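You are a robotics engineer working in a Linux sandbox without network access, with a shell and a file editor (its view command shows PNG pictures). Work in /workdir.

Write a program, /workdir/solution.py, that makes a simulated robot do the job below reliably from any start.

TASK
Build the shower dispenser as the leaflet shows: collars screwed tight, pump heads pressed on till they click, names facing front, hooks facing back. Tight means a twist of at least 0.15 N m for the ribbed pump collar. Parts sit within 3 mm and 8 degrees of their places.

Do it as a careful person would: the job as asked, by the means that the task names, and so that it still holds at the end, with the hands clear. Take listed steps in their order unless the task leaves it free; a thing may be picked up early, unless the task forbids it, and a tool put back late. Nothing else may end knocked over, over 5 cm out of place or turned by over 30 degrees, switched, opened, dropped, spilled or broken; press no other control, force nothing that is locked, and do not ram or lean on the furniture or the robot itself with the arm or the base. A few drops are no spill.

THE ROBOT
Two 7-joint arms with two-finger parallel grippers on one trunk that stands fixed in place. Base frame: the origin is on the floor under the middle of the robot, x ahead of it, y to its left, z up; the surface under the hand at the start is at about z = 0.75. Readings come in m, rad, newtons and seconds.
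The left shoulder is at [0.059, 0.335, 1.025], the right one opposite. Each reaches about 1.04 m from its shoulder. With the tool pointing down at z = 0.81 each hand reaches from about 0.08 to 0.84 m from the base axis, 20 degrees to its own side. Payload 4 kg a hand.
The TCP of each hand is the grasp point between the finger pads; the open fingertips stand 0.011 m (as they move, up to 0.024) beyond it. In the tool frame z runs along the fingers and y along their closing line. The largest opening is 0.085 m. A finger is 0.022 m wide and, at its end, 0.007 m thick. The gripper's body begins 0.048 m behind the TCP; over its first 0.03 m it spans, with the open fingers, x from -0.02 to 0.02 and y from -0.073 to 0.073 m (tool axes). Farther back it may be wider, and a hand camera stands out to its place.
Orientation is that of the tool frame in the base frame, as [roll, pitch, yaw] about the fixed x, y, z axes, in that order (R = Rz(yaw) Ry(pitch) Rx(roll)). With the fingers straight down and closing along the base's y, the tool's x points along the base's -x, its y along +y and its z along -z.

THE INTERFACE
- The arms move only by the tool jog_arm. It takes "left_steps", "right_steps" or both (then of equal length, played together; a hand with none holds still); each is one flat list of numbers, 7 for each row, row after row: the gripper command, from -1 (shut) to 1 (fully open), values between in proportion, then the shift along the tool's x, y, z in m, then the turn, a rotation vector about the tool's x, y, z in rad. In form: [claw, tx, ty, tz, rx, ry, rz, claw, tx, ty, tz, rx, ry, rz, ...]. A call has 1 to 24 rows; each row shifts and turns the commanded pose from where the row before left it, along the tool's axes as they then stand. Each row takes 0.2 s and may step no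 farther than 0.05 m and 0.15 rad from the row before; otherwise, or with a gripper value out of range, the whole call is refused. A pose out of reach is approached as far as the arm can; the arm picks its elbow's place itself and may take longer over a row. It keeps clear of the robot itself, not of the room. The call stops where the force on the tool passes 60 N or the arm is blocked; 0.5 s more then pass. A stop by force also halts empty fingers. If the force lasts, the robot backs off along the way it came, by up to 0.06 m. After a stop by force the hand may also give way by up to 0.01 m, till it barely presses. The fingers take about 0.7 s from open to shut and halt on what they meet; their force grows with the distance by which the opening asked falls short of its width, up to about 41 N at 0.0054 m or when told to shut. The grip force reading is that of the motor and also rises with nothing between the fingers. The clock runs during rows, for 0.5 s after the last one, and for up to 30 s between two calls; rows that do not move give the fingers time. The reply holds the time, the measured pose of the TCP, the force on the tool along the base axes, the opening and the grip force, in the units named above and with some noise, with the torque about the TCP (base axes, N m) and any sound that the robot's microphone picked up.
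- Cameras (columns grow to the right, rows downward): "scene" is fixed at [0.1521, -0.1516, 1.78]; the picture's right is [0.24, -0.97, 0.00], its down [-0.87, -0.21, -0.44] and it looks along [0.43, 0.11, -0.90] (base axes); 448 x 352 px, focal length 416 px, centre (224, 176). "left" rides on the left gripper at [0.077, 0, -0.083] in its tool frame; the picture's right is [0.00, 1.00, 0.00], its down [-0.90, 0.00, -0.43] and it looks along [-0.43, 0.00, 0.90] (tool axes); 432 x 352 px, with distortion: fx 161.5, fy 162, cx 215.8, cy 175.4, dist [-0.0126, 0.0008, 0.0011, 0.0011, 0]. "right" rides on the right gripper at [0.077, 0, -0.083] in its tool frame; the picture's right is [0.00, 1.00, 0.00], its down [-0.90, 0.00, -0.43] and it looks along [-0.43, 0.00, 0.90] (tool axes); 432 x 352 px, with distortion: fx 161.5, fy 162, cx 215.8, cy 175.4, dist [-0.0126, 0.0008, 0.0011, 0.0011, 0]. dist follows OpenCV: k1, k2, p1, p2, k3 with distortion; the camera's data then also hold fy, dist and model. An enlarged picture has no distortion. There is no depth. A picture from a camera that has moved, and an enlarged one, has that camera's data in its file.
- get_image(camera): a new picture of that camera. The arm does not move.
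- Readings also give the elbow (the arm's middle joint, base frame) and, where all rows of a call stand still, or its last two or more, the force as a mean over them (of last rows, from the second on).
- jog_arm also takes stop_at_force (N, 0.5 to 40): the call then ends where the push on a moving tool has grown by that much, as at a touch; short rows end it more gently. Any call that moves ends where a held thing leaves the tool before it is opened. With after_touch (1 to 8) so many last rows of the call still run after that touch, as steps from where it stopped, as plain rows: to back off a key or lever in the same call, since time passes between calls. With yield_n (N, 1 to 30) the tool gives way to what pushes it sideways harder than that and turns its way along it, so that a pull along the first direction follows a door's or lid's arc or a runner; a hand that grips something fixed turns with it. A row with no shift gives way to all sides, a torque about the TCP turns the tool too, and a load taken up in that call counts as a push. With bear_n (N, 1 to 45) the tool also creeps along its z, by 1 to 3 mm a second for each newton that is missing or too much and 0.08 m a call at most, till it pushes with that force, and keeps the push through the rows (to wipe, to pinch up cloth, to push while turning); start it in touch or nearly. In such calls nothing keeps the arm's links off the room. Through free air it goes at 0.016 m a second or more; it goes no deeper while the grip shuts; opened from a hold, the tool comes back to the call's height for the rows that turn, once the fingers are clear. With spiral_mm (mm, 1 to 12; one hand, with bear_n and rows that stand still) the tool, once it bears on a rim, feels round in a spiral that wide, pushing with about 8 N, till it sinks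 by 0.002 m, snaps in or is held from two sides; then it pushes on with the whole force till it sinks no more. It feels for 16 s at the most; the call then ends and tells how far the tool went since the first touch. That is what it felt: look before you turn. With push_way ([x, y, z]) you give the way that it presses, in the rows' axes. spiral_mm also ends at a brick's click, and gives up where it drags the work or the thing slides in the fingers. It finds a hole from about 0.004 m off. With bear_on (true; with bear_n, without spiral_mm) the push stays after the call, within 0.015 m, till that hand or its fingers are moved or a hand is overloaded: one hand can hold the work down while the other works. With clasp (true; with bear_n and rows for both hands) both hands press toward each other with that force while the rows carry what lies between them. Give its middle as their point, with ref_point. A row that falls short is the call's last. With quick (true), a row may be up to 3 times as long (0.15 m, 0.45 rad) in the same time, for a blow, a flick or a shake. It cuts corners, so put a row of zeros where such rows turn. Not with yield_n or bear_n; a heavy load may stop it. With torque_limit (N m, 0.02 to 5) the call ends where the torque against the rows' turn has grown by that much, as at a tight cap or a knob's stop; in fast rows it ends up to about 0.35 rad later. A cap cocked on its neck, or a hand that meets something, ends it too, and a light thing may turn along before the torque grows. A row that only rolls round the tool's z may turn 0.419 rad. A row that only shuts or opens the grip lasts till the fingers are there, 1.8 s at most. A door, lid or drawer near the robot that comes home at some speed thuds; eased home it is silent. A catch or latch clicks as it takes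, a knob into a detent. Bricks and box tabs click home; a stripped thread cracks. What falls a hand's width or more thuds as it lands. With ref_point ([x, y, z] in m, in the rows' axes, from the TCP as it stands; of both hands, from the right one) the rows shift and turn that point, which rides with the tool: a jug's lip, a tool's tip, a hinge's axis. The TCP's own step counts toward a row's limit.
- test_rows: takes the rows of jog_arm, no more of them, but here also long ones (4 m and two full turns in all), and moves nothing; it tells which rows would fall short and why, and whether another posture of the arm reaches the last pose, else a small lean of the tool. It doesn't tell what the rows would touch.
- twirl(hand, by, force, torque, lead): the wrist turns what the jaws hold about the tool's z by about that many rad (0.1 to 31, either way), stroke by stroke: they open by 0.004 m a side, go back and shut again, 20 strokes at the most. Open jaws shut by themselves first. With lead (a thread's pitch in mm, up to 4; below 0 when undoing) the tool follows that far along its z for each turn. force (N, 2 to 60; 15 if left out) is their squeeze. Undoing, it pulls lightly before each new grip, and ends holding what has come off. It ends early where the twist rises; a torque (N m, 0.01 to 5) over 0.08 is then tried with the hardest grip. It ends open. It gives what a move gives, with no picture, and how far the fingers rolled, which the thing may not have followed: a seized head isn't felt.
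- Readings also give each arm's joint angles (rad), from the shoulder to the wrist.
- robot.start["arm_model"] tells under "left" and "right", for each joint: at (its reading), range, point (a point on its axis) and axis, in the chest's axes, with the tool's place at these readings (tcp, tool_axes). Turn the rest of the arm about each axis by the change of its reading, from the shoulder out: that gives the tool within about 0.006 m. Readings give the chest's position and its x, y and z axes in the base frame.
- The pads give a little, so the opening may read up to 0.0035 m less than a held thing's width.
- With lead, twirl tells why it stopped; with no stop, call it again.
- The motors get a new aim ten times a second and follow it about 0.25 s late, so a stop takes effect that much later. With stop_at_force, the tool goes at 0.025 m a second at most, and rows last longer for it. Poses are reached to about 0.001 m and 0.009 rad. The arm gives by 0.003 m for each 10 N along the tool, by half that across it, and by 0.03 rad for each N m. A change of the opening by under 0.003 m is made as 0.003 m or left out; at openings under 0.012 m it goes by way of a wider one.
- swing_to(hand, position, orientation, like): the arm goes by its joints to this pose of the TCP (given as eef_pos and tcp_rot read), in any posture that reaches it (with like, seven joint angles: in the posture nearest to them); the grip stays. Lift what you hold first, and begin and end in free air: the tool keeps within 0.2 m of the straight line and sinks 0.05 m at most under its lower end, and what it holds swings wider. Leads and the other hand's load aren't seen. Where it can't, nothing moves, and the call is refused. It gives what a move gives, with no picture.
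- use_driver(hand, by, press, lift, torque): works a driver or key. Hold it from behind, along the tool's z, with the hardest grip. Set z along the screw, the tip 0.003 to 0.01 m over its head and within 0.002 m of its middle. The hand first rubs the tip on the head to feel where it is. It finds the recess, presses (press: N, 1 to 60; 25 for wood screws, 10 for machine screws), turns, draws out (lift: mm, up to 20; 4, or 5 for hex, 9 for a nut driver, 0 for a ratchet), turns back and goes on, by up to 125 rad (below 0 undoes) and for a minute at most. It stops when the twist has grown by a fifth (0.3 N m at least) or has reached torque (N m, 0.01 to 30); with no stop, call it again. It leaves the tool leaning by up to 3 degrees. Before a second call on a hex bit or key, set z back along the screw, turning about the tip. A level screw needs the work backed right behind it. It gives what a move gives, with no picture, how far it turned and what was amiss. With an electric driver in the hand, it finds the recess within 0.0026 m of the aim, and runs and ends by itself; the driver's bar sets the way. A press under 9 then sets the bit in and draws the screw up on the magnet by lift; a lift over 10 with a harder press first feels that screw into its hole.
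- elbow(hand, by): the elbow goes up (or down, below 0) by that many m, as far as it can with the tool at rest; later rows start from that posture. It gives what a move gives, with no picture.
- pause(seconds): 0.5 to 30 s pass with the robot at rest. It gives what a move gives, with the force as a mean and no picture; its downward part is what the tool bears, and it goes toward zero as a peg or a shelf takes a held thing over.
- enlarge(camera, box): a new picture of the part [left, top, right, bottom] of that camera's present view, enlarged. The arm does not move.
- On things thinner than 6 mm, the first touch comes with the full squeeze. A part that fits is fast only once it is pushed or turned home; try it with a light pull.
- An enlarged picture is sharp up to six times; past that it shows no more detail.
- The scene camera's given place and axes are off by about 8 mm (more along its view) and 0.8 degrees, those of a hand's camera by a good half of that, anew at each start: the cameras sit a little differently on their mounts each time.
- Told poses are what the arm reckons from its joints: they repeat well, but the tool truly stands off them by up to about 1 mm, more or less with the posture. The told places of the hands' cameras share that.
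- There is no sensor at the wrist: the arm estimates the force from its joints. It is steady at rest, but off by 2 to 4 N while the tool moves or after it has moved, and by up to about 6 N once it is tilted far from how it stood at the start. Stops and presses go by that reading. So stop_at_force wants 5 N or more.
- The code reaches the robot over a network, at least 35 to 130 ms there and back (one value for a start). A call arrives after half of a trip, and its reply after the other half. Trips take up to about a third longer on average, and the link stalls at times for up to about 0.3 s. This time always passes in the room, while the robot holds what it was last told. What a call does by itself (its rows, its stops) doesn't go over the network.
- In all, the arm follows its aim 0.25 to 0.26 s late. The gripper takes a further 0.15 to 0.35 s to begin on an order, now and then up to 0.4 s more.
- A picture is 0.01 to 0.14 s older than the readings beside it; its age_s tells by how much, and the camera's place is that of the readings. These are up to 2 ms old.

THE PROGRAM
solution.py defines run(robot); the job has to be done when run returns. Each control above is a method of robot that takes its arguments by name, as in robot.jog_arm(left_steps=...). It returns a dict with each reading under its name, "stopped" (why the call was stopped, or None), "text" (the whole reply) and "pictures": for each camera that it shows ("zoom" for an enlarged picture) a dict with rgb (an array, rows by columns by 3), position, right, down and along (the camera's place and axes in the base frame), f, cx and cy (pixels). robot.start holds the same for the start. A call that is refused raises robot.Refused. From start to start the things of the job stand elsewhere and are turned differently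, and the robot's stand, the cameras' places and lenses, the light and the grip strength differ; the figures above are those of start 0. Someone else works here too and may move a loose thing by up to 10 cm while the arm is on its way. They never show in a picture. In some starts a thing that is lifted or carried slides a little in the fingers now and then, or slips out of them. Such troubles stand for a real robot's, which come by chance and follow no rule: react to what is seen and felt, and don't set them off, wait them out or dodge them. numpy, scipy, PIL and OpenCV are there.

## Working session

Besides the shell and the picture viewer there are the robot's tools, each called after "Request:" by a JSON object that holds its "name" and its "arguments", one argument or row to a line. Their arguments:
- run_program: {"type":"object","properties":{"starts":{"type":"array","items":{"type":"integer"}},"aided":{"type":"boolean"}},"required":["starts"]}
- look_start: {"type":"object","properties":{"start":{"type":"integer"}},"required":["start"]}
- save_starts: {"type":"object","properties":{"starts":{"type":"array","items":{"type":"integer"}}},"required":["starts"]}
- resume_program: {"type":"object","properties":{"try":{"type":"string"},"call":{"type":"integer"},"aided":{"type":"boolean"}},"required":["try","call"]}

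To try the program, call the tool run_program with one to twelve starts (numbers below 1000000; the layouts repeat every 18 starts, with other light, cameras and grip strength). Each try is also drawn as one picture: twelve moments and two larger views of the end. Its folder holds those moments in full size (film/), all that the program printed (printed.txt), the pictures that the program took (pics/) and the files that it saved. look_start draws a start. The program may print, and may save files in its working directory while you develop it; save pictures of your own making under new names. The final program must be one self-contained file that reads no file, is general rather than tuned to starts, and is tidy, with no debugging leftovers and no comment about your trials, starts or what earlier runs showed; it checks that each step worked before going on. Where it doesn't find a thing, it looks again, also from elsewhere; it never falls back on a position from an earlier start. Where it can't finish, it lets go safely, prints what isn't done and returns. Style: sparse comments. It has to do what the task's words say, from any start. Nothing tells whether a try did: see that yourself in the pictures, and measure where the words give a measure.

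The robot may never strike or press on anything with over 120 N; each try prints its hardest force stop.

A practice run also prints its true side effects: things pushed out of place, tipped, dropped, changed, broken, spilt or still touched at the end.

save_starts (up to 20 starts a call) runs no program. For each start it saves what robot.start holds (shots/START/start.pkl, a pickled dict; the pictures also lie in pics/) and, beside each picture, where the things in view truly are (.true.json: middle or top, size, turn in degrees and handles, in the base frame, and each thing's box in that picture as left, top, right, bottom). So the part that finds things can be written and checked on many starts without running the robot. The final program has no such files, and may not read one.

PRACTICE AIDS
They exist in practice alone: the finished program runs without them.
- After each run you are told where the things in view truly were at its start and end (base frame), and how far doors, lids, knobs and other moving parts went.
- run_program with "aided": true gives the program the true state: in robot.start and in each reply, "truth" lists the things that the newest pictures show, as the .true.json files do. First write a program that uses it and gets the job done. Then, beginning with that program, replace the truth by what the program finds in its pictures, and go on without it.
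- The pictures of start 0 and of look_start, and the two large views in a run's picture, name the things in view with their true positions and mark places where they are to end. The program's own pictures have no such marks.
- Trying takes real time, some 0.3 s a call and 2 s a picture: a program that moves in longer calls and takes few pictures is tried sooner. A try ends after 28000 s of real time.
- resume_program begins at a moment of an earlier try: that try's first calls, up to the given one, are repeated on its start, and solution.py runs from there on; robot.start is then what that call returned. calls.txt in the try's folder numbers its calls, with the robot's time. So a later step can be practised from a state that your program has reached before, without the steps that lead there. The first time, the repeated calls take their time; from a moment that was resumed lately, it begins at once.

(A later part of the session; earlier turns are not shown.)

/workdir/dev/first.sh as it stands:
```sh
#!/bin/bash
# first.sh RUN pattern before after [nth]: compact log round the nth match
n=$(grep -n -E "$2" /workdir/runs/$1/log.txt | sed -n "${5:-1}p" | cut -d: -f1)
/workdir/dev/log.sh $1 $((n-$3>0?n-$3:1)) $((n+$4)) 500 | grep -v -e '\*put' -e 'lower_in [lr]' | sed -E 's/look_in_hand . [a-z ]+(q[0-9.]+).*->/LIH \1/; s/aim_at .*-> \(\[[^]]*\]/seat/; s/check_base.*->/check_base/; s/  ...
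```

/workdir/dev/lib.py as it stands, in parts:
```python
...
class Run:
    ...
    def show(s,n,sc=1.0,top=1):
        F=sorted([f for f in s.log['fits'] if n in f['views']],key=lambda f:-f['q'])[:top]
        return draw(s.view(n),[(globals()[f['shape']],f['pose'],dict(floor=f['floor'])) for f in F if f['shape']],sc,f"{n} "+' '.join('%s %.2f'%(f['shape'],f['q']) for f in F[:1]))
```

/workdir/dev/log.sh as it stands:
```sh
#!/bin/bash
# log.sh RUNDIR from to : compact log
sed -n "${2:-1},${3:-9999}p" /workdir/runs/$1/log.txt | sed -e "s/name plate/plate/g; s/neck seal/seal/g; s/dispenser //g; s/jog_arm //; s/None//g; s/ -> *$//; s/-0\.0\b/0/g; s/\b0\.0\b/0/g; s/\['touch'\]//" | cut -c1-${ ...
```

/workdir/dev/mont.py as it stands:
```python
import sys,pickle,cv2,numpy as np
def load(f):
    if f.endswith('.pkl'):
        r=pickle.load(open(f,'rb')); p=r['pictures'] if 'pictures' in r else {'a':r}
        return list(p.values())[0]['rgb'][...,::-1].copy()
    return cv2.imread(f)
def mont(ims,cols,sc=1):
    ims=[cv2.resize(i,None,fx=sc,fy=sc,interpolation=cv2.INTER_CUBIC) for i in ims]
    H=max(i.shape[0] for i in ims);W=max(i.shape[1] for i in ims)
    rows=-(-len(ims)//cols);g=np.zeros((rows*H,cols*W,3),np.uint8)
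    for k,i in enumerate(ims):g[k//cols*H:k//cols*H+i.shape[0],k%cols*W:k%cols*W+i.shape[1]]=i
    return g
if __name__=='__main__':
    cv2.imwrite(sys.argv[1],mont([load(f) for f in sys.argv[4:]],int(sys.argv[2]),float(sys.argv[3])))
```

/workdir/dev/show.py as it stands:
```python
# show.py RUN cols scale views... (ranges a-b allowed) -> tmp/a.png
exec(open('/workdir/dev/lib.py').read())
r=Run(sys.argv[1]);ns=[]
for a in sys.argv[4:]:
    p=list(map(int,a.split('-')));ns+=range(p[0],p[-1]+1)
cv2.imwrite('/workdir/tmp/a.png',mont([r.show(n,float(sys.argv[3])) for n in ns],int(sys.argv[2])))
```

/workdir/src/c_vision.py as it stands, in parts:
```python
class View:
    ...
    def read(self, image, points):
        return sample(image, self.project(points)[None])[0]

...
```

```bash
cd /workdir && python3 dev/show.py 016_start39 3 1.1 53 54 56 57 52 50; grep -n "spot" runs/016_start39/log.txt | cut -c1-330 | head -12
```

```text
5:42/18 spot 6.6s (pump[440.8 -244.5 762.6|0.1 0.3 0.0]q0.70 pump[440.6 -164.6 762.6|0.2 0.4 0.0]q0.68 pump[440.8 -324.4 762.4|0.2 0.4 0.0]q0.66 pump[578.5 -163.2 762.5|-0.1 -0.1 0.0]q0.33 pump[733.6 -107.6 762.1|0.0 -0.0 -0.0]q0.26)
6:42/18 spot 14.0s (hook[665.8 -284.2 761.6|0.3 3.0 1.4]q0.65 hook[665.7 -204.0 761.1|0.2 3.0 -0.5]q0.63 hook[374.0 -194.2 762.2|-3.1 3.3 -90.1]q0.56 hook[395.0 -290.7 761.6|-0.2 3.0 -179.5]q0.53 hook[370.5 -526.3 761.5|0.1 3.8 -0.3]q0.43)
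7:42/18 spot 6.4s (collar[591.0 -244.5 760.1|0.0 -0.0 -0.0]q0.69 collar[591.2 -324.3 760.2|-0.0 -0.1 0.0]q0.63 collar[590.9 -164.2 760.0|0.0 -0.0 -0.0]q0.63 collar[666.8 -287.6 760.7|0.0 -0.0 -0.0]q0.29 collar[517.4 -245.0 760.5|-0.0 -0.0 0.0]q0.26)
8:42/18 spot 21.3s (pump head[520.8 -164.6 760.9|-0.0 0.1 -0.5]q0.67 pump head[521.0 -244.6 760.9|0.0 0.0 -0.0]q0.65 pump head[521.1 -324.5 761.2|0.0 0.2 -0.0]q0.61 pump head[593.5 -167.7 760.0|-0.0 0.0 -111.7]q0.00 pump head[586.4 -245.1 760.3|0.0 0.0 -134.2]q0.00)
12:80/33 spot 14.0s (orange bottle[664.2 327.3 760.2|-0.0 -0.1 48.2]q0.66 orange bottle[766.1 132.1 754.1|0.7 15.5 169.1]q0.04)
13:80/33 spot 11.7s (green bottle[397.9 221.7 762.0|7.1 7.4 -34.6]q0.46)
14:80/33 spot 13.9s (blue bottle[630.0 441.3 760.4|0.1 0.0 5.3]q0.64)
15:80/33 spot 2.8s (orange name plate[455.0 205.4 761.8|0.2 0.5 0.2]q0.61 orange name plate[692.7 342.2 762.2|-0.3 0.5 47.3]q0.14 orange name plate[742.0 139.6 761.1|-0.0 0.0 2.0]q0.06 orange name plate[689.1 314.5 761.3|-0.1 -0.7 127.1]q0.00 orange name plate[647.4 345.3 760.3|0.2 0.4 128.1]q0.00)
16:80/33 spot 2.4s (green name plate[455.0 365.8 762.4|0.7 -0.0 0.3]q0.59 green name plate[420.9 193.6 761.2|0.0 0.0 144.2]q0.35 green name plate[369.6 205.7 761.2|0.0 0.6 0.3]q0.04 green name plate[395.5 225.8 761.2|0.0 -0.0 3.1]q0.00)
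17:80/33 spot 2.6s (blue name plate[455.2 285.4 761.7|0.1 -0.1 0.1]q0.60 blue name plate[606.1 441.9 761.0|-0.4 -0.1 2.3]q0.00 blue name plate[654.7 446.2 761.2|-0.1 -0.0 12.0]q0.00)
18:80/33 spot 5.0s (neck seal[535.0 365.1 769.7|-0.0 0.0 -0.0]q0.76 neck seal[535.0 285.2 769.6|0.0 0.0 0.0]q0.74 neck seal[535.1 205.5 769.8|0.0 0.0 0.0]q0.73 neck seal[356.1 495.9 769.2|0.0 0.0 0.0]q0.27 neck seal[725.9 195.7 769.0|-0.0 -0.0 0.0]q0.23)
192:344/86  spot 6.2s ()
```

View /workdir/tmp/a.png

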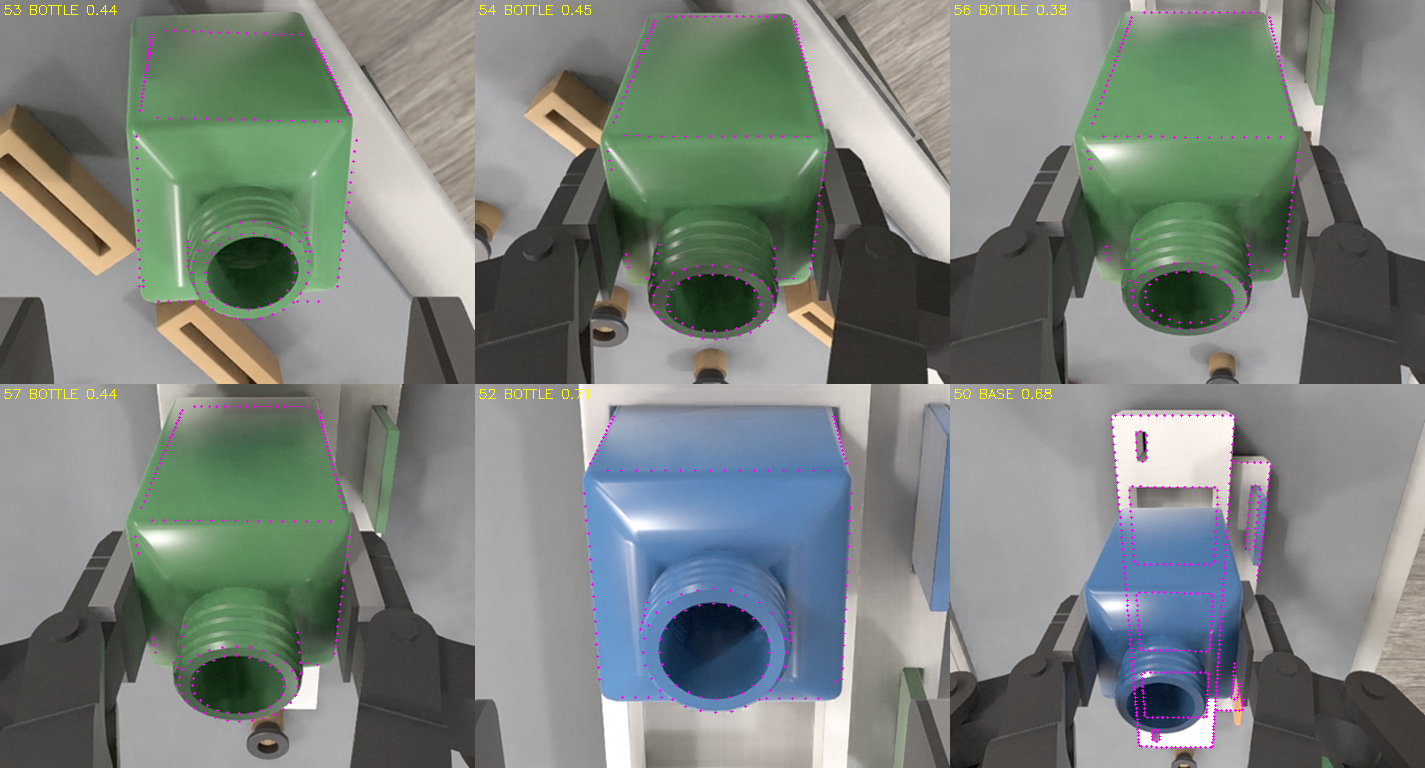

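```bash
cd /workdir; echo 40; dev/first.sh 016_start40 '!! lower_in' 56 0 | cut -c1-150 | awk 'NR<=24 || NR>50'; echo; echo 43; dev/first.sh 016_start43 '!! lower_in' 50 0 | cut -c1-150 | awk 'NR<=22 || NR>45'
```

```text
40
168/52 > 15 [542.2 -43. 836.4] w46.1 F [-0.7, -0.5, 1.8] 
168/52 push_home l blue bottleq0.65 [1.5 0.9 61.9|-179.6 0 -0.2] [540.6 -43.9 768.2|0 0 0.1] -> False
171/52 > 6 [543.5 -41.7 836.7] w46.1 F [-0.4, -0.9, 2.1] 
172/52 > 15 [543.3 -41.5 836.5] w46.1 F [-0.2, 0.1, 2.5] 
172/52 push_home l blue bottleq0.65 [1.5 0.9 61.9|-179.6 0 -0.2] [540.6 -43.9 768.2|0 0 0.1] -> False
175/52 > 6 [542.3 -41. 836.5] w46.1 F [1.5, -1.5, 3.2] 
176/52 > 15 [542.3 -41. 836.4] w46.1 F [0.4, 0, 2.2] 
176/52 push_home l blue bottleq0.65 [1.5 0.9 61.9|-179.6 0 -0.2] [540.6 -43.9 768.2|0 0 0.1] -> False
179/52 > 6 [541.6 -40.8 836.4] w46.1 F [-0.1, 0.4, 3.0] 
180/52 > 15 [541.5 -40.9 836.4] w46.1 F [-0.6, -0.6, 1.7] 
180/52 push_home l blue bottleq0.65 [1.5 0.9 61.9|-179.6 0 -0.2] [540.6 -43.9 768.2|0 0 0.1] -> False
184/52 > 6 [538.6 -42.6 836.4] w46.1 F [1.3, 1.1, 2.1] 
185/52 > 15 [538.6 -42.5 836.4] w46.1 F [0.4, 0.4, 1.7] 
185/52 push_home l blue bottleq0.65 [1.5 0.9 61.9|-179.6 0 -0.2] [540.6 -43.9 768.2|0 0 0.1] -> False
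189/52 > 6 [541.8 -44.5 836.4] w46.1 F [-0.7, -0.2, 3.0] 
190/52 > 15 [541.8 -44.5 836.4] w46.1 F [-1.6, -0.1, 1.9] 
190/52 push_home l blue bottleq0.65 [1.5 0.9 61.9|-179.6 0 -0.2] [540.6 -43.9 768.2|0 0 0.1] -> False
193/52 > 6 [541.9 -44.4 836.5] w46.1 F [-0.4, 0.2, 2.5] 
194/52 > 15 [542. -44.4 836.5] w46.1 F [-1.1, 0.5, 2.1] 
194/52 push_home l blue bottleq0.65 [1.5 0.9 61.9|-179.6 0 -0.2] [540.6 -43.9 768.2|0 0 0.1] -> False
197/52 > 6 [542.4 -43.2 836.5] w46.1 F [-0.3, 0.3, 1.8] 
198/52 > 15 [542.4 -43.4 836.5] w46.1 F [0, 0.6, 1.6] 
198/52 push_home l blue bottleq0.65 [1.5 0.9 61.9|-179.6 0 -0.2] [540.6 -43.9 768.2|0 0 0.1] -> False
202/52 > 6 [544.5 -42.7 836.4] w46.1 F [-1.2, -0.7, 2.6] 
239/52 > 6 [544.1 -43.7 836.1] w46.1 F [0.3, -2.5, 2.6] 
240/52 > 15 [544.4 -43.7 836.1] w46.1 F [-0.6, -1.4, 3.1] 
240/52 push_home l blue bottleq0.65 [1.5 0.9 61.9|-179.6 0 -0.2] [540.6 -43.9 768.2|0 0 0.1] -> False
244/52 > 6 [544.5 -40.6 836.1] w46.1 F [0.3, -3.9, 2.4] 
245/52 > 15 [544.4 -40.7 836.1] w46.1 F [0.7, -2.9, 2.4] 
245/52 push_home l blue bottleq0.65 [1.5 0.9 61.9|-179.6 0 -0.2] [540.6 -43.9 768.2|0 0 0.1] -> False
246/52 !! lower_in the blue bottle doesn't go in w46.1

43
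154/47 push_home l orange plateq0.78 [0.8 0.2 44.8|179.9 -0.1 -180.0] [494.1 44.8 765.5|0 0 0.2] -> False
157/47 > 6 [494.3 46.2 813. ] w39.9 F [-0.2, -0.7, 0.3] 
158/47 > 15 [494.7 45.7 813. ] w39.9 F [-0.5, -0.8, 0] 
158/47 push_home l orange plateq0.78 [0.8 0.2 44.8|179.9 -0.1 -180.0] [494.1 44.8 765.5|0 0 0.2] -> False
161/47 > 6 [494.2 45.9 813.1] w39.9 F [0.1, -0.3, 0.3] 
162/47 > 15 [494.6 45.3 813.1] w39.9 F [-0.1, -0.7, 0.1] 
162/47 push_home l orange plateq0.78 [0.8 0.2 44.8|179.9 -0.1 -180.0] [494.1 44.8 765.5|0 0 0.2] -> False
165/47 > 6 [493.8 44.9 812.9] w39.9 F [-0.5, -0.1, -0.3] 
166/47 > 15 [493.8 44.9 812.9] w39.9 F [-1.1, -0.1, -0.2] 
166/47 push_home l orange plateq0.78 [0.8 0.2 44.8|179.9 -0.1 -180.0] [494.1 44.8 765.5|0 0 0.2] -> False
170/47 > 6 [493.9 42.7 818.2] w39.9 F [-0.9, -0.7, 0.5] 
174/47 > 6 [495.4 43.5 813.1] w39.9 F [-1.0, -1.9, 1.2] 
175/47 > 15 [495.4 43.3 813.1] w39.9 F [-1.2, -1.9, 1.5] 
175/47 push_home l orange plateq0.78 [0.8 0.2 44.8|179.9 -0.1 -180.0] [494.1 44.8 765.5|0 0 0.2] -> False
177/47 > 6 [495.9 42.9 813. ] w39.9 F [-1.3, -0.7, 0.6] 
178/47 > 15 [495.9 42.8 813.1] w39.9 F [-1.0, -0.9, 0.5] 
178/47 push_home l orange plateq0.78 [0.8 0.2 44.8|179.9 -0.1 -180.0] [494.1 44.8 765.5|0 0 0.2] -> False
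181/47 > 6 [495.9 43.9 812.9] w39.9 F [-1.5, 0.1, -0.3] 
182/47 > 15 [495.9 43.8 812.9] w39.9 F [-1.4, 0.2, 0.3] 
182/47 push_home l orange plateq0.78 [0.8 0.2 44.8|179.9 -0.1 -180.0] [494.1 44.8 765.5|0 0 0.2] -> False
186/47 > 6 [495.9 46.5 813.1] w39.9 F [-1.1, -2.5, -0.3] 
187/47 > 15 [496. 46.7 813.2] w39.9 F [-1.1, -2.9, 0] 
223/47 > 15 [497.5 43.7 812.6] w39.9 F [-0.7, -1.5, 0.7] 
223/47 push_home l orange plateq0.78 [0.8 0.2 44.8|179.9 -0.1 -180.0] [494.1 44.8 765.5|0 0 0.2] -> False
226/47 > 6 [497.2 44.9 812.8] w39.9 F [-0.1, -0.9, 0.2] 
227/47 > 15 [497.4 44.6 812.8] w39.9 F [-0.8, -1.0, -0.2] 
227/47 push_home l orange plateq0.78 [0.8 0.2 44.8|179.9 -0.1 -180.0] [494.1 44.8 765.5|0 0 0.2] -> False
228/47 !! lower_in the orange plate doesn't go in w39.9
```

```bash
cd /workdir && echo 42; W=260 dev/first.sh 016_start42 'met something' 5 0; echo; dev/first.sh 016_start42 'stands proud' 22 0; echo 44; dev/first.sh 016_start44 'stands proud' 22 0
```

```text
42
227/71 *mount_part l seal 0 t=409
227/71 *pick l seal[535.9 134.9 770.1|0 0 0]q0.57 t=409
230/72 look_closely l seal[536.2 134.7 770.2|0 0.1 0]q0.86
230/72 true-est seal [-1.2 0.3 -0.2] yaw -90.0 tilt 0 w34.1
235/72 > [536.5 134.2 816.8] w0.0 F [1.0, 1.1, 0] ['stopped in row 5 (left hand): the held thing left the tool; the commanded pose is now the measured one']
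235/72 !! pick the left arm met something w0.0

544/127 > 40 [ 546. -123.9 921.6] w0.0 F [0.1, 0.2, 2.0] ['heard: snap', 'touch']
545/127 press r pump head[546.4 -122.9 880.2|-0.1 0 0.4]q0.43 [544.7 -124.0 880.1|0 0 1.4] 40 -> -0.0015
545/127 *mount_part r pump head -1 t=1038
545/127 *pick r pump head[521.7 -474.9 760.7|0 0.1 -0.3]q0.61 t=1038
548/128 look_closely r pump head[522.1 -474.5 760.8|0 0.1 0.2]q0.74
548/128 true-est hanging hook [170.3 40.5 43.7] yaw -90.0 tilt 4 w36.9
554/129 LIH q0.72 ([0.6 0.3 27.7|179.9 -0.1 164.9] V)
554/129 true-est hanging hook [170.7 40. 31.4] yaw -90.0 tilt 4 w23.9
556/130 check_base 0.6815
556/130 base [545.6 -123.8 794.1|0 0 2.2]
557/131 LIH q0.72 ([0.6 0.1 27.8|179.8 -0.1 164.8] V)
557/131 true-est seal [ 8.5 0.8 -74.8] yaw -91.0 tilt 0 w23.9
557/131 seat [551.9 -191.5 880.1|0 0 2.2])
560/131 > 6 [ 552.5 -191.3 917.7] w23.9 F [0.2, -0.3, 2.0] 
561/131 > 30 [ 561.8 -193. 903.2] w23.9 F [2.0, -1.3, 1.8] 
561/131 push_home r pump headq0.72 [0.6 0.1 27.8|179.8 -0.1 164.8] [551.9 -191.5 880.1|0 0 2.2] -> True
564/132 inspect r pump head[551.9 -191.5 880.1|0 0 2.2]q0.17 [551.9 -191.5 880.1|0 0 2.2] -> False
564/132 true-est seal [ 7.5 0. -37.6] yaw -86.0 tilt 0 w33.2
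567/132 > 40 [ 557. -193. 931.9] w0.0 F [-0.7, -0.8, 6.1] 
570/132 press r pump head[551.9 -191.5 880.1|0 0 2.2]q0.17 [551.9 -191.5 880.1|0 0 2.2] 40 -> 0.0088
570/132 !! put the pump head stands proud of its seat w0.0
44
546/117 > 40 [542.7 -55. 924. ] w0.0 F [-6.4, -4.2, 38.8] ['heard: snap']
547/117 press r pump head[542.9 -55.8 879.6|0 0 1.9]q0.25 [542.9 -55.8 879.6|0 0 1.9] 40 -> 0.0014
547/117 *mount_part r pump head 0 t=1043
547/117 *pick r pump head[519.5 -394.7 760.4|0 0 0.8]q0.65 t=1043
550/118 look_closely r pump head[519.7 -394.4 760.3|0.1 0 0.1]q0.80
550/118 true-est hanging hook [173.7 39.5 44.2] yaw -90.0 tilt 4 w36.7
556/119 LIH q0.75 ([-0.1 -0.2 29.0|180.0 0.2 179.8] V)
556/119 true-est hanging hook [173.4 39.8 32.4] yaw -90.0 tilt 4 w24.8
558/120 check_base 0.7503
558/120 base [544.9 -123.9 793.6|0 0 1.8]
559/121 LIH q0.72 ([-0.4 -0.4 28.8|180.0 0.2 179.7] V)
559/121 true-est seal [ 9.5 0.7 -75.7] yaw -72.0 tilt 0 w24.8
559/121 seat [548.2 -124.4 879.6|0 0 1.8])
564/121 > 6 [ 547.8 -123.5 918.3] w24.8 F [0.9, 0.6, 1.2] 
565/121 > 30 [ 556.4 -122.5 908.3] w24.8 F [1.0, 0.6, 0.4] 
565/121 push_home r pump headq0.72 [-0.4 -0.4 28.8|180.0 0.2 179.7] [548.2 -124.4 879.6|0 0 1.8] -> True
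568/122 inspect r pump head[548.2 -124.4 879.6|0 0 1.8]q0.27 [548.2 -124.4 879.6|0 0 1.8] -> False
568/122 true-est seal [ 10.2 1.8 -37.1] yaw -70.0 tilt 0 w32.8
573/122 > 40 [ 550.8 -123.9 925.5] w0.0 F [1.6, 1.4, 4.2] ['heard: snap', 'touch']
576/122 press r pump head[548.2 -124.4 879.6|0 0 1.8]q0.27 [548.2 -124.4 879.6|0 0 1.8] 40 -> 0.0029
576/122 !! put the pump head stands proud of its seat w0.0
```

```bash
cd /workdir && for s in 54 45 48 49 44 43 42 40; do echo == $s; awk '/\*put r pump head/{p=1} /\*mount_part r hook/{p=0} p' runs/016_start$s/log.txt | grep -E '> |press|inspect' | sed -E "s/jog_arm //; s/pump head\[[^]]*\]//; s/^[0-9]+\/[0-9]+ +//; s/\[[^]]*\|[^]]*\]//; s/'heard: snap'/SNAP/; s/'touch'//; s/  +/ /g" | cut -c1-80 | tr '\n' ';' | sed 's/; *> 6/\n> 6/g'; echo; done
```

```text
== 54
check_base r ((S )) -> 0.6597;look_in_hand r pump headNoneq0.63 .. -> ([-1.0 -0.5 27.8|179.9 0.2 179.8] V);aim_at r pump headNoneq0.63 1 -> ([-1.0 -0.5 27.8|179.9 0.2 179.8] [543.2 -56.3 
> 6 [543.2 -56. 915.5] w24.8 F [0.1, -0.9, 1.3] [];> 30 [543.9 -55.2 908.9] w24.8 F [-0.2, -0.8, 1.6] [SNAP, ];push_home r pump headNoneq0.63 [543.2 -56.3 880.3|-0.0 0.0 -0.1] -> True;lower_in r pump headNoneq0.63 [543.2 -56.3 880.3|-0.0 0.0 -0.1] -> None;inspect r q0.65 -> True;look_closely r q0.77 -> None;look_in_hand r pump headNoneq0.71 -> ([-0.5 -0.1 28.0|179.9 -0.1 -179.6] V);check_base r ((S )) -> 0.6738;look_in_hand r pump headNoneq0.67 .. -> ([-0.6 -0.4 28.0|179.9 -0.1 -179.6] V);aim_at r pump headNoneq0.67 0 -> ([-0.6 -0.4 28.0|179.9 -0.1 -179.6] [543.1 -124
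> 6 [ 542.4 -123.8 916.2] w24.8 F [-0.5, -0.8, 0.3] [];> 30 [ 544.4 -123.7 908.3] w24.8 F [2.0, -0.6, 0.8] [SNAP, ];push_home r pump headNoneq0.67 [543.1 -124.1 880.3|-0.0 0.0 -0.0] -> True;lower_in r pump headNoneq0.67 [543.1 -124.1 880.3|-0.0 0.0 -0.0] -> None;inspect r q0.50 -> True;look_closely r q0.71 -> None;look_in_hand r pump headNoneq0.68 -> ([0.0 -0.5 28.6|-179.7 0.1 165.2] V);check_base r ((S )) -> 0.6882;look_in_hand r pump headNoneq0.66 .. -> ([0.1 -0.5 28.9|-179.7 0.1 165.1] V);aim_at r pump headNoneq0.66 -1 -> ([0.1 -0.5 28.9|-179.7 0.1 165.1] [542.6 -192.
> 6 [ 543.9 -191.1 916.2] w24.0 F [1.0, -0.3, -0.1] [];> 30 [ 544.3 -191.4 910.1] w24.0 F [-0.1, -0.9, 2.2] [SNAP, ];push_home r pump headNoneq0.66 [542.6 -192.0 880.3|-0.0 0.0 -0.0] -> True;lower_in r pump headNoneq0.66 [542.6 -192.0 880.3|-0.0 0.0 -0.0] -> None;inspect r q0.72 -> True;
== 45
check_base r ((S )) -> 0.7663;look_in_hand r pump headNoneq0.66 .. -> ([-0.1 -0.3 28.6|179.9 -0.4 179.7] V);aim_at r pump headNoneq0.66 1 -> ([-0.1 -0.3 28.6|179.9 -0.4 179.7] [543.3 43.8 
> 6 [542.5 44.1 916.8] w24.9 F [-0.1, -0.9, 0.9] [];> 30 [544.8 44.7 909.4] w24.9 F [0.8, -0.5, 1.6] [SNAP, ];push_home r pump headNoneq0.66 [543.3 43.8 880.5|0.0 0.0 0.1] -> True;lower_in r pump headNoneq0.66 [543.3 43.8 880.5|0.0 0.0 0.1] -> None;inspect r q0.62 -> True;look_closely r q0.78 -> None;look_in_hand r pump headNoneq0.74 -> ([0.6 0.3 28.2|179.9 0.0 179.6] V);check_base r ((S )) -> 0.7341;look_in_hand r pump headNoneq0.70 .. -> ([0.6 -0.2 28.3|179.9 -0.0 179.7] V);aim_at r pump headNoneq0.70 0 -> ([0.6 -0.2 28.3|179.9 -0.0 179.7] [543.4 -24.3 
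> 6 [544.1 -23.6 916. ] w24.9 F [-0.4, -0.3, -0.3] [];> 30 [545.3 -23.4 908.6] w24.9 F [1.6, 0.0, 0.6] [SNAP, ];push_home r pump headNoneq0.70 [543.4 -24.3 880.5|0.0 0.0 0.1] -> True;lower_in r pump headNoneq0.70 [543.4 -24.3 880.5|0.0 0.0 0.1] -> None;inspect r q0.56 -> True;look_closely r q0.77 -> None;look_in_hand r pump headNoneq0.74 -> ([0.1 0.2 27.9|179.9 0.1 179.6] V);check_base r ((S )) -> 0.7537;look_in_hand r pump headNoneq0.70 .. -> ([0.2 -0.3 28.2|179.9 0.0 179.6] V);aim_at r pump headNoneq0.70 -1 -> ([0.2 -0.3 28.2|179.9 0.0 179.6] [543.4 -92.3 
> 6 [543.7 -92.5 915.6] w24.9 F [0.3, -0.3, 0.9] [];> 30 [545.2 -92. 909.7] w24.9 F [-0.2, -0.2, 1.1] [SNAP, ];push_home r pump headNoneq0.70 [543.4 -92.3 880.5|0.0 0.0 0.1] -> True;lower_in r pump headNoneq0.70 [543.4 -92.3 880.5|0.0 0.0 0.1] -> None;inspect r q0.74 -> True;
== 48
check_base r ((S )) -> 0.6781;look_in_hand r pump headNoneq0.64 .. -> ([-0.1 -0.6 28.5|-179.7 -0.2 -179.9] V);aim_at r pump headNoneq0.64 1 -> ([-0.1 -0.6 28.5|-179.7 -0.2 -179.9] [543.7 144
> 6 [543.9 146.6 915.7] w24.8 F [-0.9, 1.6, 1.6] [];> 30 [544.3 147.1 909.5] w24.8 F [-1.0, 1.0, 1.7] [SNAP, ];push_home r pump headNoneq0.64 [543.7 144.9 880.2|0.0 0.0 -0.7] -> True;lower_in r pump headNoneq0.64 [543.7 144.9 880.2|0.0 0.0 -0.7] -> None;inspect r q0.70 -> True;look_closely r q0.77 -> None;look_in_hand r pump headNoneq0.72 -> ([-0.6 -0.2 27.7|-179.6 0.1 179.9] V);check_base r ((S )) -> 0.6724;look_in_hand r pump headNoneq0.68 .. -> ([-0.6 -0.3 27.8|-179.7 0.1 180.0] V);aim_at r pump headNoneq0.68 0 -> ([-0.6 -0.3 27.8|-179.7 0.1 180.0] [542.8 76.9 
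> 6 [542.4 78.4 915.7] w24.8 F [-0.1, 2.1, 0.6] [];> 30 [543.4 78.4 908.3] w24.8 F [-0.2, 2.1, 1.2] [SNAP, ];push_home r pump headNoneq0.68 [542.8 76.9 880.2|0.0 0.0 -0.7] -> True;lower_in r pump headNoneq0.68 [542.8 76.9 880.2|0.0 0.0 -0.7] -> None;inspect r q0.59 -> True;look_closely r q0.77 -> None;look_in_hand r pump headNoneq0.75 -> ([0.6 -0.2 29.2|-179.8 0.1 -179.8] V);check_base r ((S )) -> 0.6664;look_in_hand r pump headNoneq0.72 .. -> ([0.3 -0.2 29.2|-179.8 0.1 -179.8] V);aim_at r pump headNoneq0.72 -1 -> ([0.3 -0.2 29.2|-179.8 0.1 -179.8] [541.9 9.4 
> 6 [542.8 9.5 917.2] w24.8 F [-0.7, 1.1, 1.9] [];> 30 [542.6 9.7 910.1] w24.8 F [-1.4, 0.3, 3.2] [SNAP, ];push_home r pump headNoneq0.72 [541.9 9.4 880.2|0.0 0.0 -0.7] -> True;lower_in r pump headNoneq0.72 [541.9 9.4 880.2|0.0 0.0 -0.7] -> None;inspect r q0.75 -> True;
== 49
check_base r ((S )) -> 0.7111;look_in_hand r pump headNoneq0.66 .. -> ([0.1 0.3 28.3|179.9 -0.1 179.6] V);aim_at r pump headNoneq0.66 1 -> ([0.1 0.3 28.3|179.9 -0.1 179.6] [543.9 94.5 88
> 6 [544.1 94.8 916.2] w24.8 F [-0.6, 0.0, 1.4] [];> 30 [544.9 94.5 907.9] w24.8 F [-0.5, -0.2, 0.5] [SNAP, ];push_home r pump headNoneq0.66 [543.9 94.5 880.1|-0.0 0.0 -0.0] -> True;lower_in r pump headNoneq0.66 [543.9 94.5 880.1|-0.0 0.0 -0.0] -> None;inspect r q0.59 -> True;look_closely r q0.77 -> None;look_in_hand r pump headNoneq0.74 -> ([0.0 0.2 28.4|-179.9 -0.1 179.9] V);check_base r ((S )) -> 0.6364;look_in_hand r pump headNoneq0.65 .. -> ([-0.2 0.2 28.3|-179.9 -0.2 180.0] V);aim_at r pump headNoneq0.65 0 -> ([-0.2 0.2 28.3|-179.9 -0.2 180.0] [544.1 26.5 
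> 6 [544.1 26.7 915.7] w24.8 F [-0.6, -0.1, 0.2] [];> 30 [547.8 27.2 911.7] w24.8 F [0.5, -1.3, 0.1] [];> 40 [549.7 28.9 901.4] w24.4 F [-3.0, -3.4, 31.5] [];push_home r pump headNoneq0.65 [544.1 26.5 880.1|-0.0 0.0 -0.0] -> True;lower_in r pump headNoneq0.65 [544.1 26.5 880.1|-0.0 0.0 -0.0] -> None;inspect r q0.23 -> False;> 40 [542.9 28.1 924.6] w0.0 F [-7.4, -5.8, 35.3] [SNAP];press r q0.23 40 -> 0.0015;look_closely r q0.76 -> None;look_in_hand r pump headNoneq0.73 -> ([-0.1 0.2 28.2|-179.9 0.0 179.8] V);check_base r ((S )) -> 0.7361;look_in_hand r pump headNoneq0.69 .. -> ([-0.1 0.2 28.3|-179.9 0.0 179.7] V);aim_at r pump headNoneq0.69 -1 -> ([-0.1 0.2 28.3|-179.9 0.0 179.7] [544.2 -41.4
> 6 [544.7 -41.2 915.4] w24.8 F [0.4, 0.3, -0.2] [];> 30 [545. -40.7 908.7] w24.8 F [-0.1, -0.8, 0.5] [SNAP, ];push_home r pump headNoneq0.69 [544.2 -41.4 880.1|-0.0 0.0 -0.0] -> True;lower_in r pump headNoneq0.69 [544.2 -41.4 880.1|-0.0 0.0 -0.0] -> None;inspect r q0.74 -> True;
== 44
check_base r ((S )) -> 0.7537;look_in_hand r pump headNoneq0.71 .. -> ([-0.1 0.0 27.9|-180.0 -0.0 -179.7] V);aim_at r pump headNoneq0.71 1 -> ([-0.1 0.0 27.9|-180.0 -0.0 -179.7] [542.9 -55.
> 6 [542.9 -55.3 915.2] w24.8 F [2.2, 0.5, 1.5] [];> 30 [547.3 -54.3 910.1] w24.8 F [0.7, 1.2, 0.4] [];> 40 [549.4 -53.5 899.3] w24.5 F [-2.7, -3.4, 33.3] [];push_home r pump headNoneq0.71 [542.9 -55.8 879.6|-0.0 0.0 1.9] -> True;lower_in r pump headNoneq0.71 [542.9 -55.8 879.6|-0.0 0.0 1.9] -> None;inspect r q0.25 -> False;> 40 [542.7 -55. 924. ] w0.0 F [-6.4, -4.2, 38.8] [SNAP];press r q0.25 40 -> 0.0014;look_closely r q0.80 -> None;look_in_hand r pump headNoneq0.75 -> ([-0.1 -0.2 29.0|180.0 0.2 179.8] V);check_base r ((S )) -> 0.7503;look_in_hand r pump headNoneq0.72 .. -> ([-0.4 -0.4 28.8|180.0 0.2 179.7] V);aim_at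 r pump headNoneq0.72 0 -> ([-0.4 -0.4 28.8|180.0 0.2 179.7] [548.2 -124.4
> 6 [ 547.8 -123.5 918.3] w24.8 F [0.9, 0.6, 1.2] [];> 30 [ 556.4 -122.5 908.3] w24.8 F [1.0, 0.6, 0.4] [];push_home r pump headNoneq0.72 [548.2 -124.4 879.6|-0.0 0.0 1.8] -> True;lower_in r pump headNoneq0.72 [548.2 -124.4 879.6|-0.0 0.0 1.8] -> None;inspect r q0.27 -> False;> 40 [ 550.8 -123.9 925.5] w0.0 F [1.6, 1.4, 4.2] [SNAP, ];press r q0.27 40 -> 0.0029;look_closely r q0.75 -> None;look_in_hand r pump headNoneq0.69 -> ([0.3 -0.1 27.5|179.7 -0.4 165.3] V);check_base r ((S )) -> 0.7268;look_in_hand r pump headNoneq0.73 .. -> ([0.4 -0.1 27.7|179.7 -0.4 165.2] V);aim_at r pump headNoneq0.73 -1 -> ([0.4 -0.1 27.7|179.7 -0.4 165.2] [547.2 -191.
> 6 [ 547.3 -191.9 914.7] w23.9 F [1.3, 0.9, 0.9] [];> 30 [ 548.3 -191.6 908.5] w23.9 F [1.2, 0.8, 2.3] [SNAP, ];push_home r pump headNoneq0.73 [547.2 -191.2 879.6|-0.0 0.0 1.9] -> True;lower_in r pump headNoneq0.73 [547.2 -191.2 879.6|-0.0 0.0 1.9] -> None;inspect r q0.76 -> True;
== 43
check_base r ((S )) -> 0.6239;look_in_hand r pump headNoneq0.68 .. -> ([0.3 -0.4 28.2|179.9 0.1 179.9] V);aim_at r pump headNoneq0.68 1 -> ([0.3 -0.4 28.2|179.9 0.1 179.9] [546.0 44.5 88
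> 6 [546.8 44.7 915.5] w24.8 F [-3.6, 1.3, -0.5] [];> 30 [546.8 44.8 908.5] w24.8 F [-2.2, 0.2, -0.4] [SNAP, ];push_home r pump headNoneq0.68 [546.0 44.5 880.4|-0.0 0.0 0.1] -> True;lower_in r pump headNoneq0.68 [546.0 44.5 880.4|-0.0 0.0 0.1] -> None;inspect r q0.74 -> True;look_closely r q0.80 -> None;look_in_hand r pump headNoneq0.76 -> ([-0.6 -0.2 28.3|179.9 0.1 -179.6] V);check_base r ((S )) -> 0.6997;look_in_hand r pump headNoneq0.70 .. -> ([-0.8 0.1 28.2|179.9 0.1 -179.4] V);aim_at r pump headNoneq0.70 0 -> ([-0.8 0.1 28.2|179.9 0.1 -179.4] [546.5 -23.5 
> 6 [546. -23.4 916.1] w24.8 F [-2.4, 0.8, 0.5] [];> 30 [548.2 -22.4 908.2] w24.8 F [-2.5, 1.3, 1.1] [SNAP, ];push_home r pump headNoneq0.70 [546.5 -23.5 880.4|-0.0 0.0 0.0] -> True;lower_in r pump headNoneq0.70 [546.5 -23.5 880.4|-0.0 0.0 0.0] -> None;inspect r q0.58 -> True;look_closely r q0.80 -> None;look_in_hand r pump headNoneq0.77 -> ([0.0 -0.1 27.8|-179.9 0.3 179.9] V);check_base r ((S )) -> 0.6723;look_in_hand r pump headNoneq0.71 .. -> ([0.2 -0.3 28.0|-179.9 0.3 179.9] V);aim_at r pump headNoneq0.71 -1 -> ([0.2 -0.3 28.0|-179.9 0.3 179.9] [546.7 -91.6
> 6 [547.6 -91.2 915.3] w24.8 F [-2.1, 0.6, 0.6] [];> 30 [547.9 -91.2 908.4] w24.8 F [-1.3, -1.2, 0.3] [SNAP, ];push_home r pump headNoneq0.71 [546.7 -91.6 880.4|-0.0 0.0 0.1] -> True;lower_in r pump headNoneq0.71 [546.7 -91.6 880.4|-0.0 0.0 0.1] -> None;inspect r q0.67 -> True;
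== 42
check_base r ((S )) -> 0.5773;look_in_hand r pump headNoneq0.67 .. -> ([-0.5 -0.3 27.9|-179.9 -0.1 -179.7] V);aim_at r pump headNoneq0.67 1 -> ([-0.5 -0.3 27.9|-179.9 -0.1 -179.7] [543.0 -56
> 6 [542.5 -55.3 915. ] w24.8 F [0.6, -0.1, -0.2] [];> 30 [543.3 -55.7 908.3] w24.8 F [1.0, -2.7, 2.0] [SNAP, ];push_home r pump headNoneq0.67 [543.0 -56.0 880.1|0.0 0.0 1.4] -> True;lower_in r pump headNoneq0.67 [543.0 -56.0 880.1|0.0 0.0 1.4] -> None;inspect r q0.73 -> True;look_closely r q0.77 -> None;look_in_hand r pump headNoneq0.76 -> ([-0.2 0.0 28.8|-179.8 0.1 -180.0] V);check_base r ((S )) -> 0.5287;look_in_hand r pump headNoneq0.73 .. -> ([-0.3 0.1 28.8|-179.8 0.1 -180.0] V);aim_at r pump headNoneq0.73 0 -> ([-0.3 0.1 28.8|-179.8 0.1 -180.0] [544.7 -124.
> 6 [ 545.2 -123.1 913.9] w24.8 F [0.5, -0.5, 1.8] [];> 30 [ 547.5 -122.5 909.5] w24.8 F [0.6, -0.4, 2.8] [];push_home r pump headNoneq0.73 [544.7 -124.0 880.1|0.0 0.0 1.4] -> True;lower_in r pump headNoneq0.73 [544.7 -124.0 880.1|0.0 0.0 1.4] -> None;inspect r q0.43 -> True;> 40 [ 546. -123.9 921.6] w0.0 F [0.1, 0.2, 2.0] [SNAP, ];press r q0.43 40 -> -0.0015;look_closely r q0.74 -> None;look_in_hand r pump headNoneq0.72 -> ([0.6 0.3 27.7|179.9 -0.1 164.9] V);check_base r ((S )) -> 0.6815;look_in_hand r pump headNoneq0.72 .. -> ([0.6 0.1 27.8|179.8 -0.1 164.8] V);aim_at r pump headNoneq0.72 -1 -> ([0.6 0.1 27.8|179.8 -0.1 164.8] [551.9 -191.5
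> 6 [ 552.5 -191.3 917.7] w23.9 F [0.2, -0.3, 2.0] [];> 30 [ 561.8 -193. 903.2] w23.9 F [2.0, -1.3, 1.8] [];push_home r pump headNoneq0.72 [551.9 -191.5 880.1|0.0 0.0 2.2] -> True;lower_in r pump headNoneq0.72 [551.9 -191.5 880.1|0.0 0.0 2.2] -> None;inspect r q0.17 -> False;> 40 [ 557. -193. 931.9] w0.0 F [-0.7, -0.8, 6.1] [];press r q0.17 40 -> 0.0088;
== 40
check_base r ((S )) -> 0.4995;look_in_hand r pump headNoneq0.68 .. -> ([0.1 0.3 29.1|-179.9 -0.1 179.9] V);aim_at r pump headNoneq0.68 1 -> ([0.1 0.3 29.1|-179.9 -0.1 179.9] [544.9 95.6 8
> 6 [545.1 95.5 916.6] w24.9 F [1.0, -0.5, 1.5] [];> 30 [545.3 95.6 908.9] w24.9 F [0.5, -0.3, 0.4] [SNAP, ];push_home r pump headNoneq0.68 [544.9 95.6 880.2|-0.0 0.0 0.1] -> True;lower_in r pump headNoneq0.68 [544.9 95.6 880.2|-0.0 0.0 0.1] -> None;inspect r q0.75 -> True;look_closely r q0.79 -> None;look_in_hand r pump headNoneq0.72 -> ([-0.1 0.2 28.4|-179.8 0.1 179.5] V);check_base r ((S )) -> 0.6048;look_in_hand r pump headNoneq0.66 .. -> ([-0.1 0.4 28.4|-179.8 0.1 179.4] V);aim_at r pump headNoneq0.66 0 -> ([-0.1 0.4 28.4|-179.8 0.1 179.4] [545.4 27.8 8
> 6 [546. 27.7 915.7] w24.9 F [1.3, -0.5, 2.1] [];> 30 [546.2 28. 908.5] w24.9 F [1.5, -0.5, 0.8] [SNAP, ];push_home r pump headNoneq0.66 [545.4 27.8 880.2|-0.0 0.0 0.1] -> True;lower_in r pump headNoneq0.66 [545.4 27.8 880.2|-0.0 0.0 0.1] -> None;inspect r q0.71 -> True;look_closely r q0.79 -> None;look_in_hand r pump headNoneq0.73 -> ([-0.1 0.3 28.7|-179.7 0.1 179.6] V);check_base r ((S )) -> 0.5479;look_in_hand r pump headNoneq0.68 .. -> ([0.0 0.3 28.8|-179.7 0.1 179.4] V);aim_at r pump headNoneq0.68 -1 -> ([0.0 0.3 28.8|-179.7 0.1 179.4] [548.3 -40.8 
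> 6 [548.6 -40.7 918.6] w24.9 F [0.3, -0.6, 1.1] [];> 30 [557.9 -40.1 908.7] w24.9 F [0.0, -1.0, 0.2] [];push_home r pump headNoneq0.68 [548.3 -40.8 880.2|-0.0 0.0 0.3] -> True;lower_in r pump headNoneq0.68 [548.3 -40.8 880.2|-0.0 0.0 0.3] -> None;inspect r q0.19 -> False;> 40 [548.1 -39.3 924.7] w0.0 F [-6.3, -5.0, 36.1] [SNAP];press r q0.19 40 -> 0.0015;
```

```bash
cd /workdir && cat > tmp/s1.py <<'E'
exec(open('/workdir/dev/lib.py').read())
ims=[]
for run,ns in (('016_start44',(114,115,120,121)),('016_start42',(125,126,130,131))):
    r=Run(run)
    for n in ns: ims.append(r.show(n,0.85,top=3))
cv2.imwrite('/workdir/tmp/a.png',mont(ims,4))
E
python3 tmp/s1.py; grep -n -E "^[0-9]+/(114|115|116|117) " runs/016_start44/log.txt | cut -c1-170 | head -20
```

```text
370:533/114   look_in_hand r pump headNoneq0.75 [0.1 0.0 27.9|-179.9 0.0 179.7] -> ([-0.1 0.2 27.8|-179.9 0.0 -179.9] V)
371:533/114      true-est pump head [ 1.   0.1 -0. ] yaw -91.0 tilt 0 w24.8
372:533/114  *put r pump headNoneq0.75 [-0.1 0.2 27.8|-179.9 0.0 -179.9] 1 t=1016
373:535/115    check_base r ((S [544.5 -56.3 916.9|0.0 -0.3 1.7])) -> 0.7537
374:535/115       base [544.7 -124.0 793.6|-0.0 0.0 1.9]
375:536/116    look_in_hand r pump headNoneq0.71 [-0.1 0.2 27.8|-179.9 0.0 -179.9] .. -> ([-0.1 0.0 27.9|-180.0 -0.0 -179.7] V)
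376:536/116       true-est pump head [ 0.  -0.2  0.8] yaw -89.0 tilt 0 w24.8
377:536/116   aim_at r pump headNoneq0.71 [-0.1 0.2 27.8|-179.9 0.0 -179.9] 1 -> ([-0.1 0.0 27.9|-180.0 -0.0 -179.7] [542.9 -55.8 879.6|-0.0 0.0 1.9])
378:538/116    > jog_arm 6 [542.9 -55.3 915.2] w24.8 F [2.2, 0.5, 1.5] ['touch']
379:539/116     > jog_arm 30 [547.3 -54.3 910.1] w24.8 F [0.7, 1.2, 0.4] ['touch']
380:540/116     > jog_arm 40 [549.4 -53.5 899.3] w24.5 F [-2.7, -3.4, 33.3] []
381:540/116    push_home r pump headNoneq0.71 [-0.1 0.0 27.9|-180.0 -0.0 -179.7] [542.9 -55.8 879.6|-0.0 0.0 1.9] -> True
382:540/116   lower_in r pump headNoneq0.71 [-0.1 0.0 27.9|-180.0 -0.0 -179.7] [542.9 -55.8 879.6|-0.0 0.0 1.9] -> None
383:543/117   inspect r pump head[542.9 -55.8 879.6|-0.0 0.0 1.9]q0.25 [542.9 -55.8 879.6|-0.0 0.0 1.9] -> False
384:543/117      true-est pump head [2.5 1.2 6.9] yaw -89.0 tilt 11 w33.1
385:546/117    > jog_arm 40 [542.7 -55.  924. ] w0.0 F [-6.4, -4.2, 38.8] ['heard: snap']
386:547/117   press r pump head[542.9 -55.8 879.6|-0.0 0.0 1.9]q0.25 [542.9 -55.8 879.6|-0.0 0.0 1.9] 40 -> 0.0014
387:547/117 *mount_part r pump head 0 t=1043
388:547/117  *pick r pump head[519.5 -394.7 760.4|0.0 0.0 0.8]q0.65 t=1043
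```

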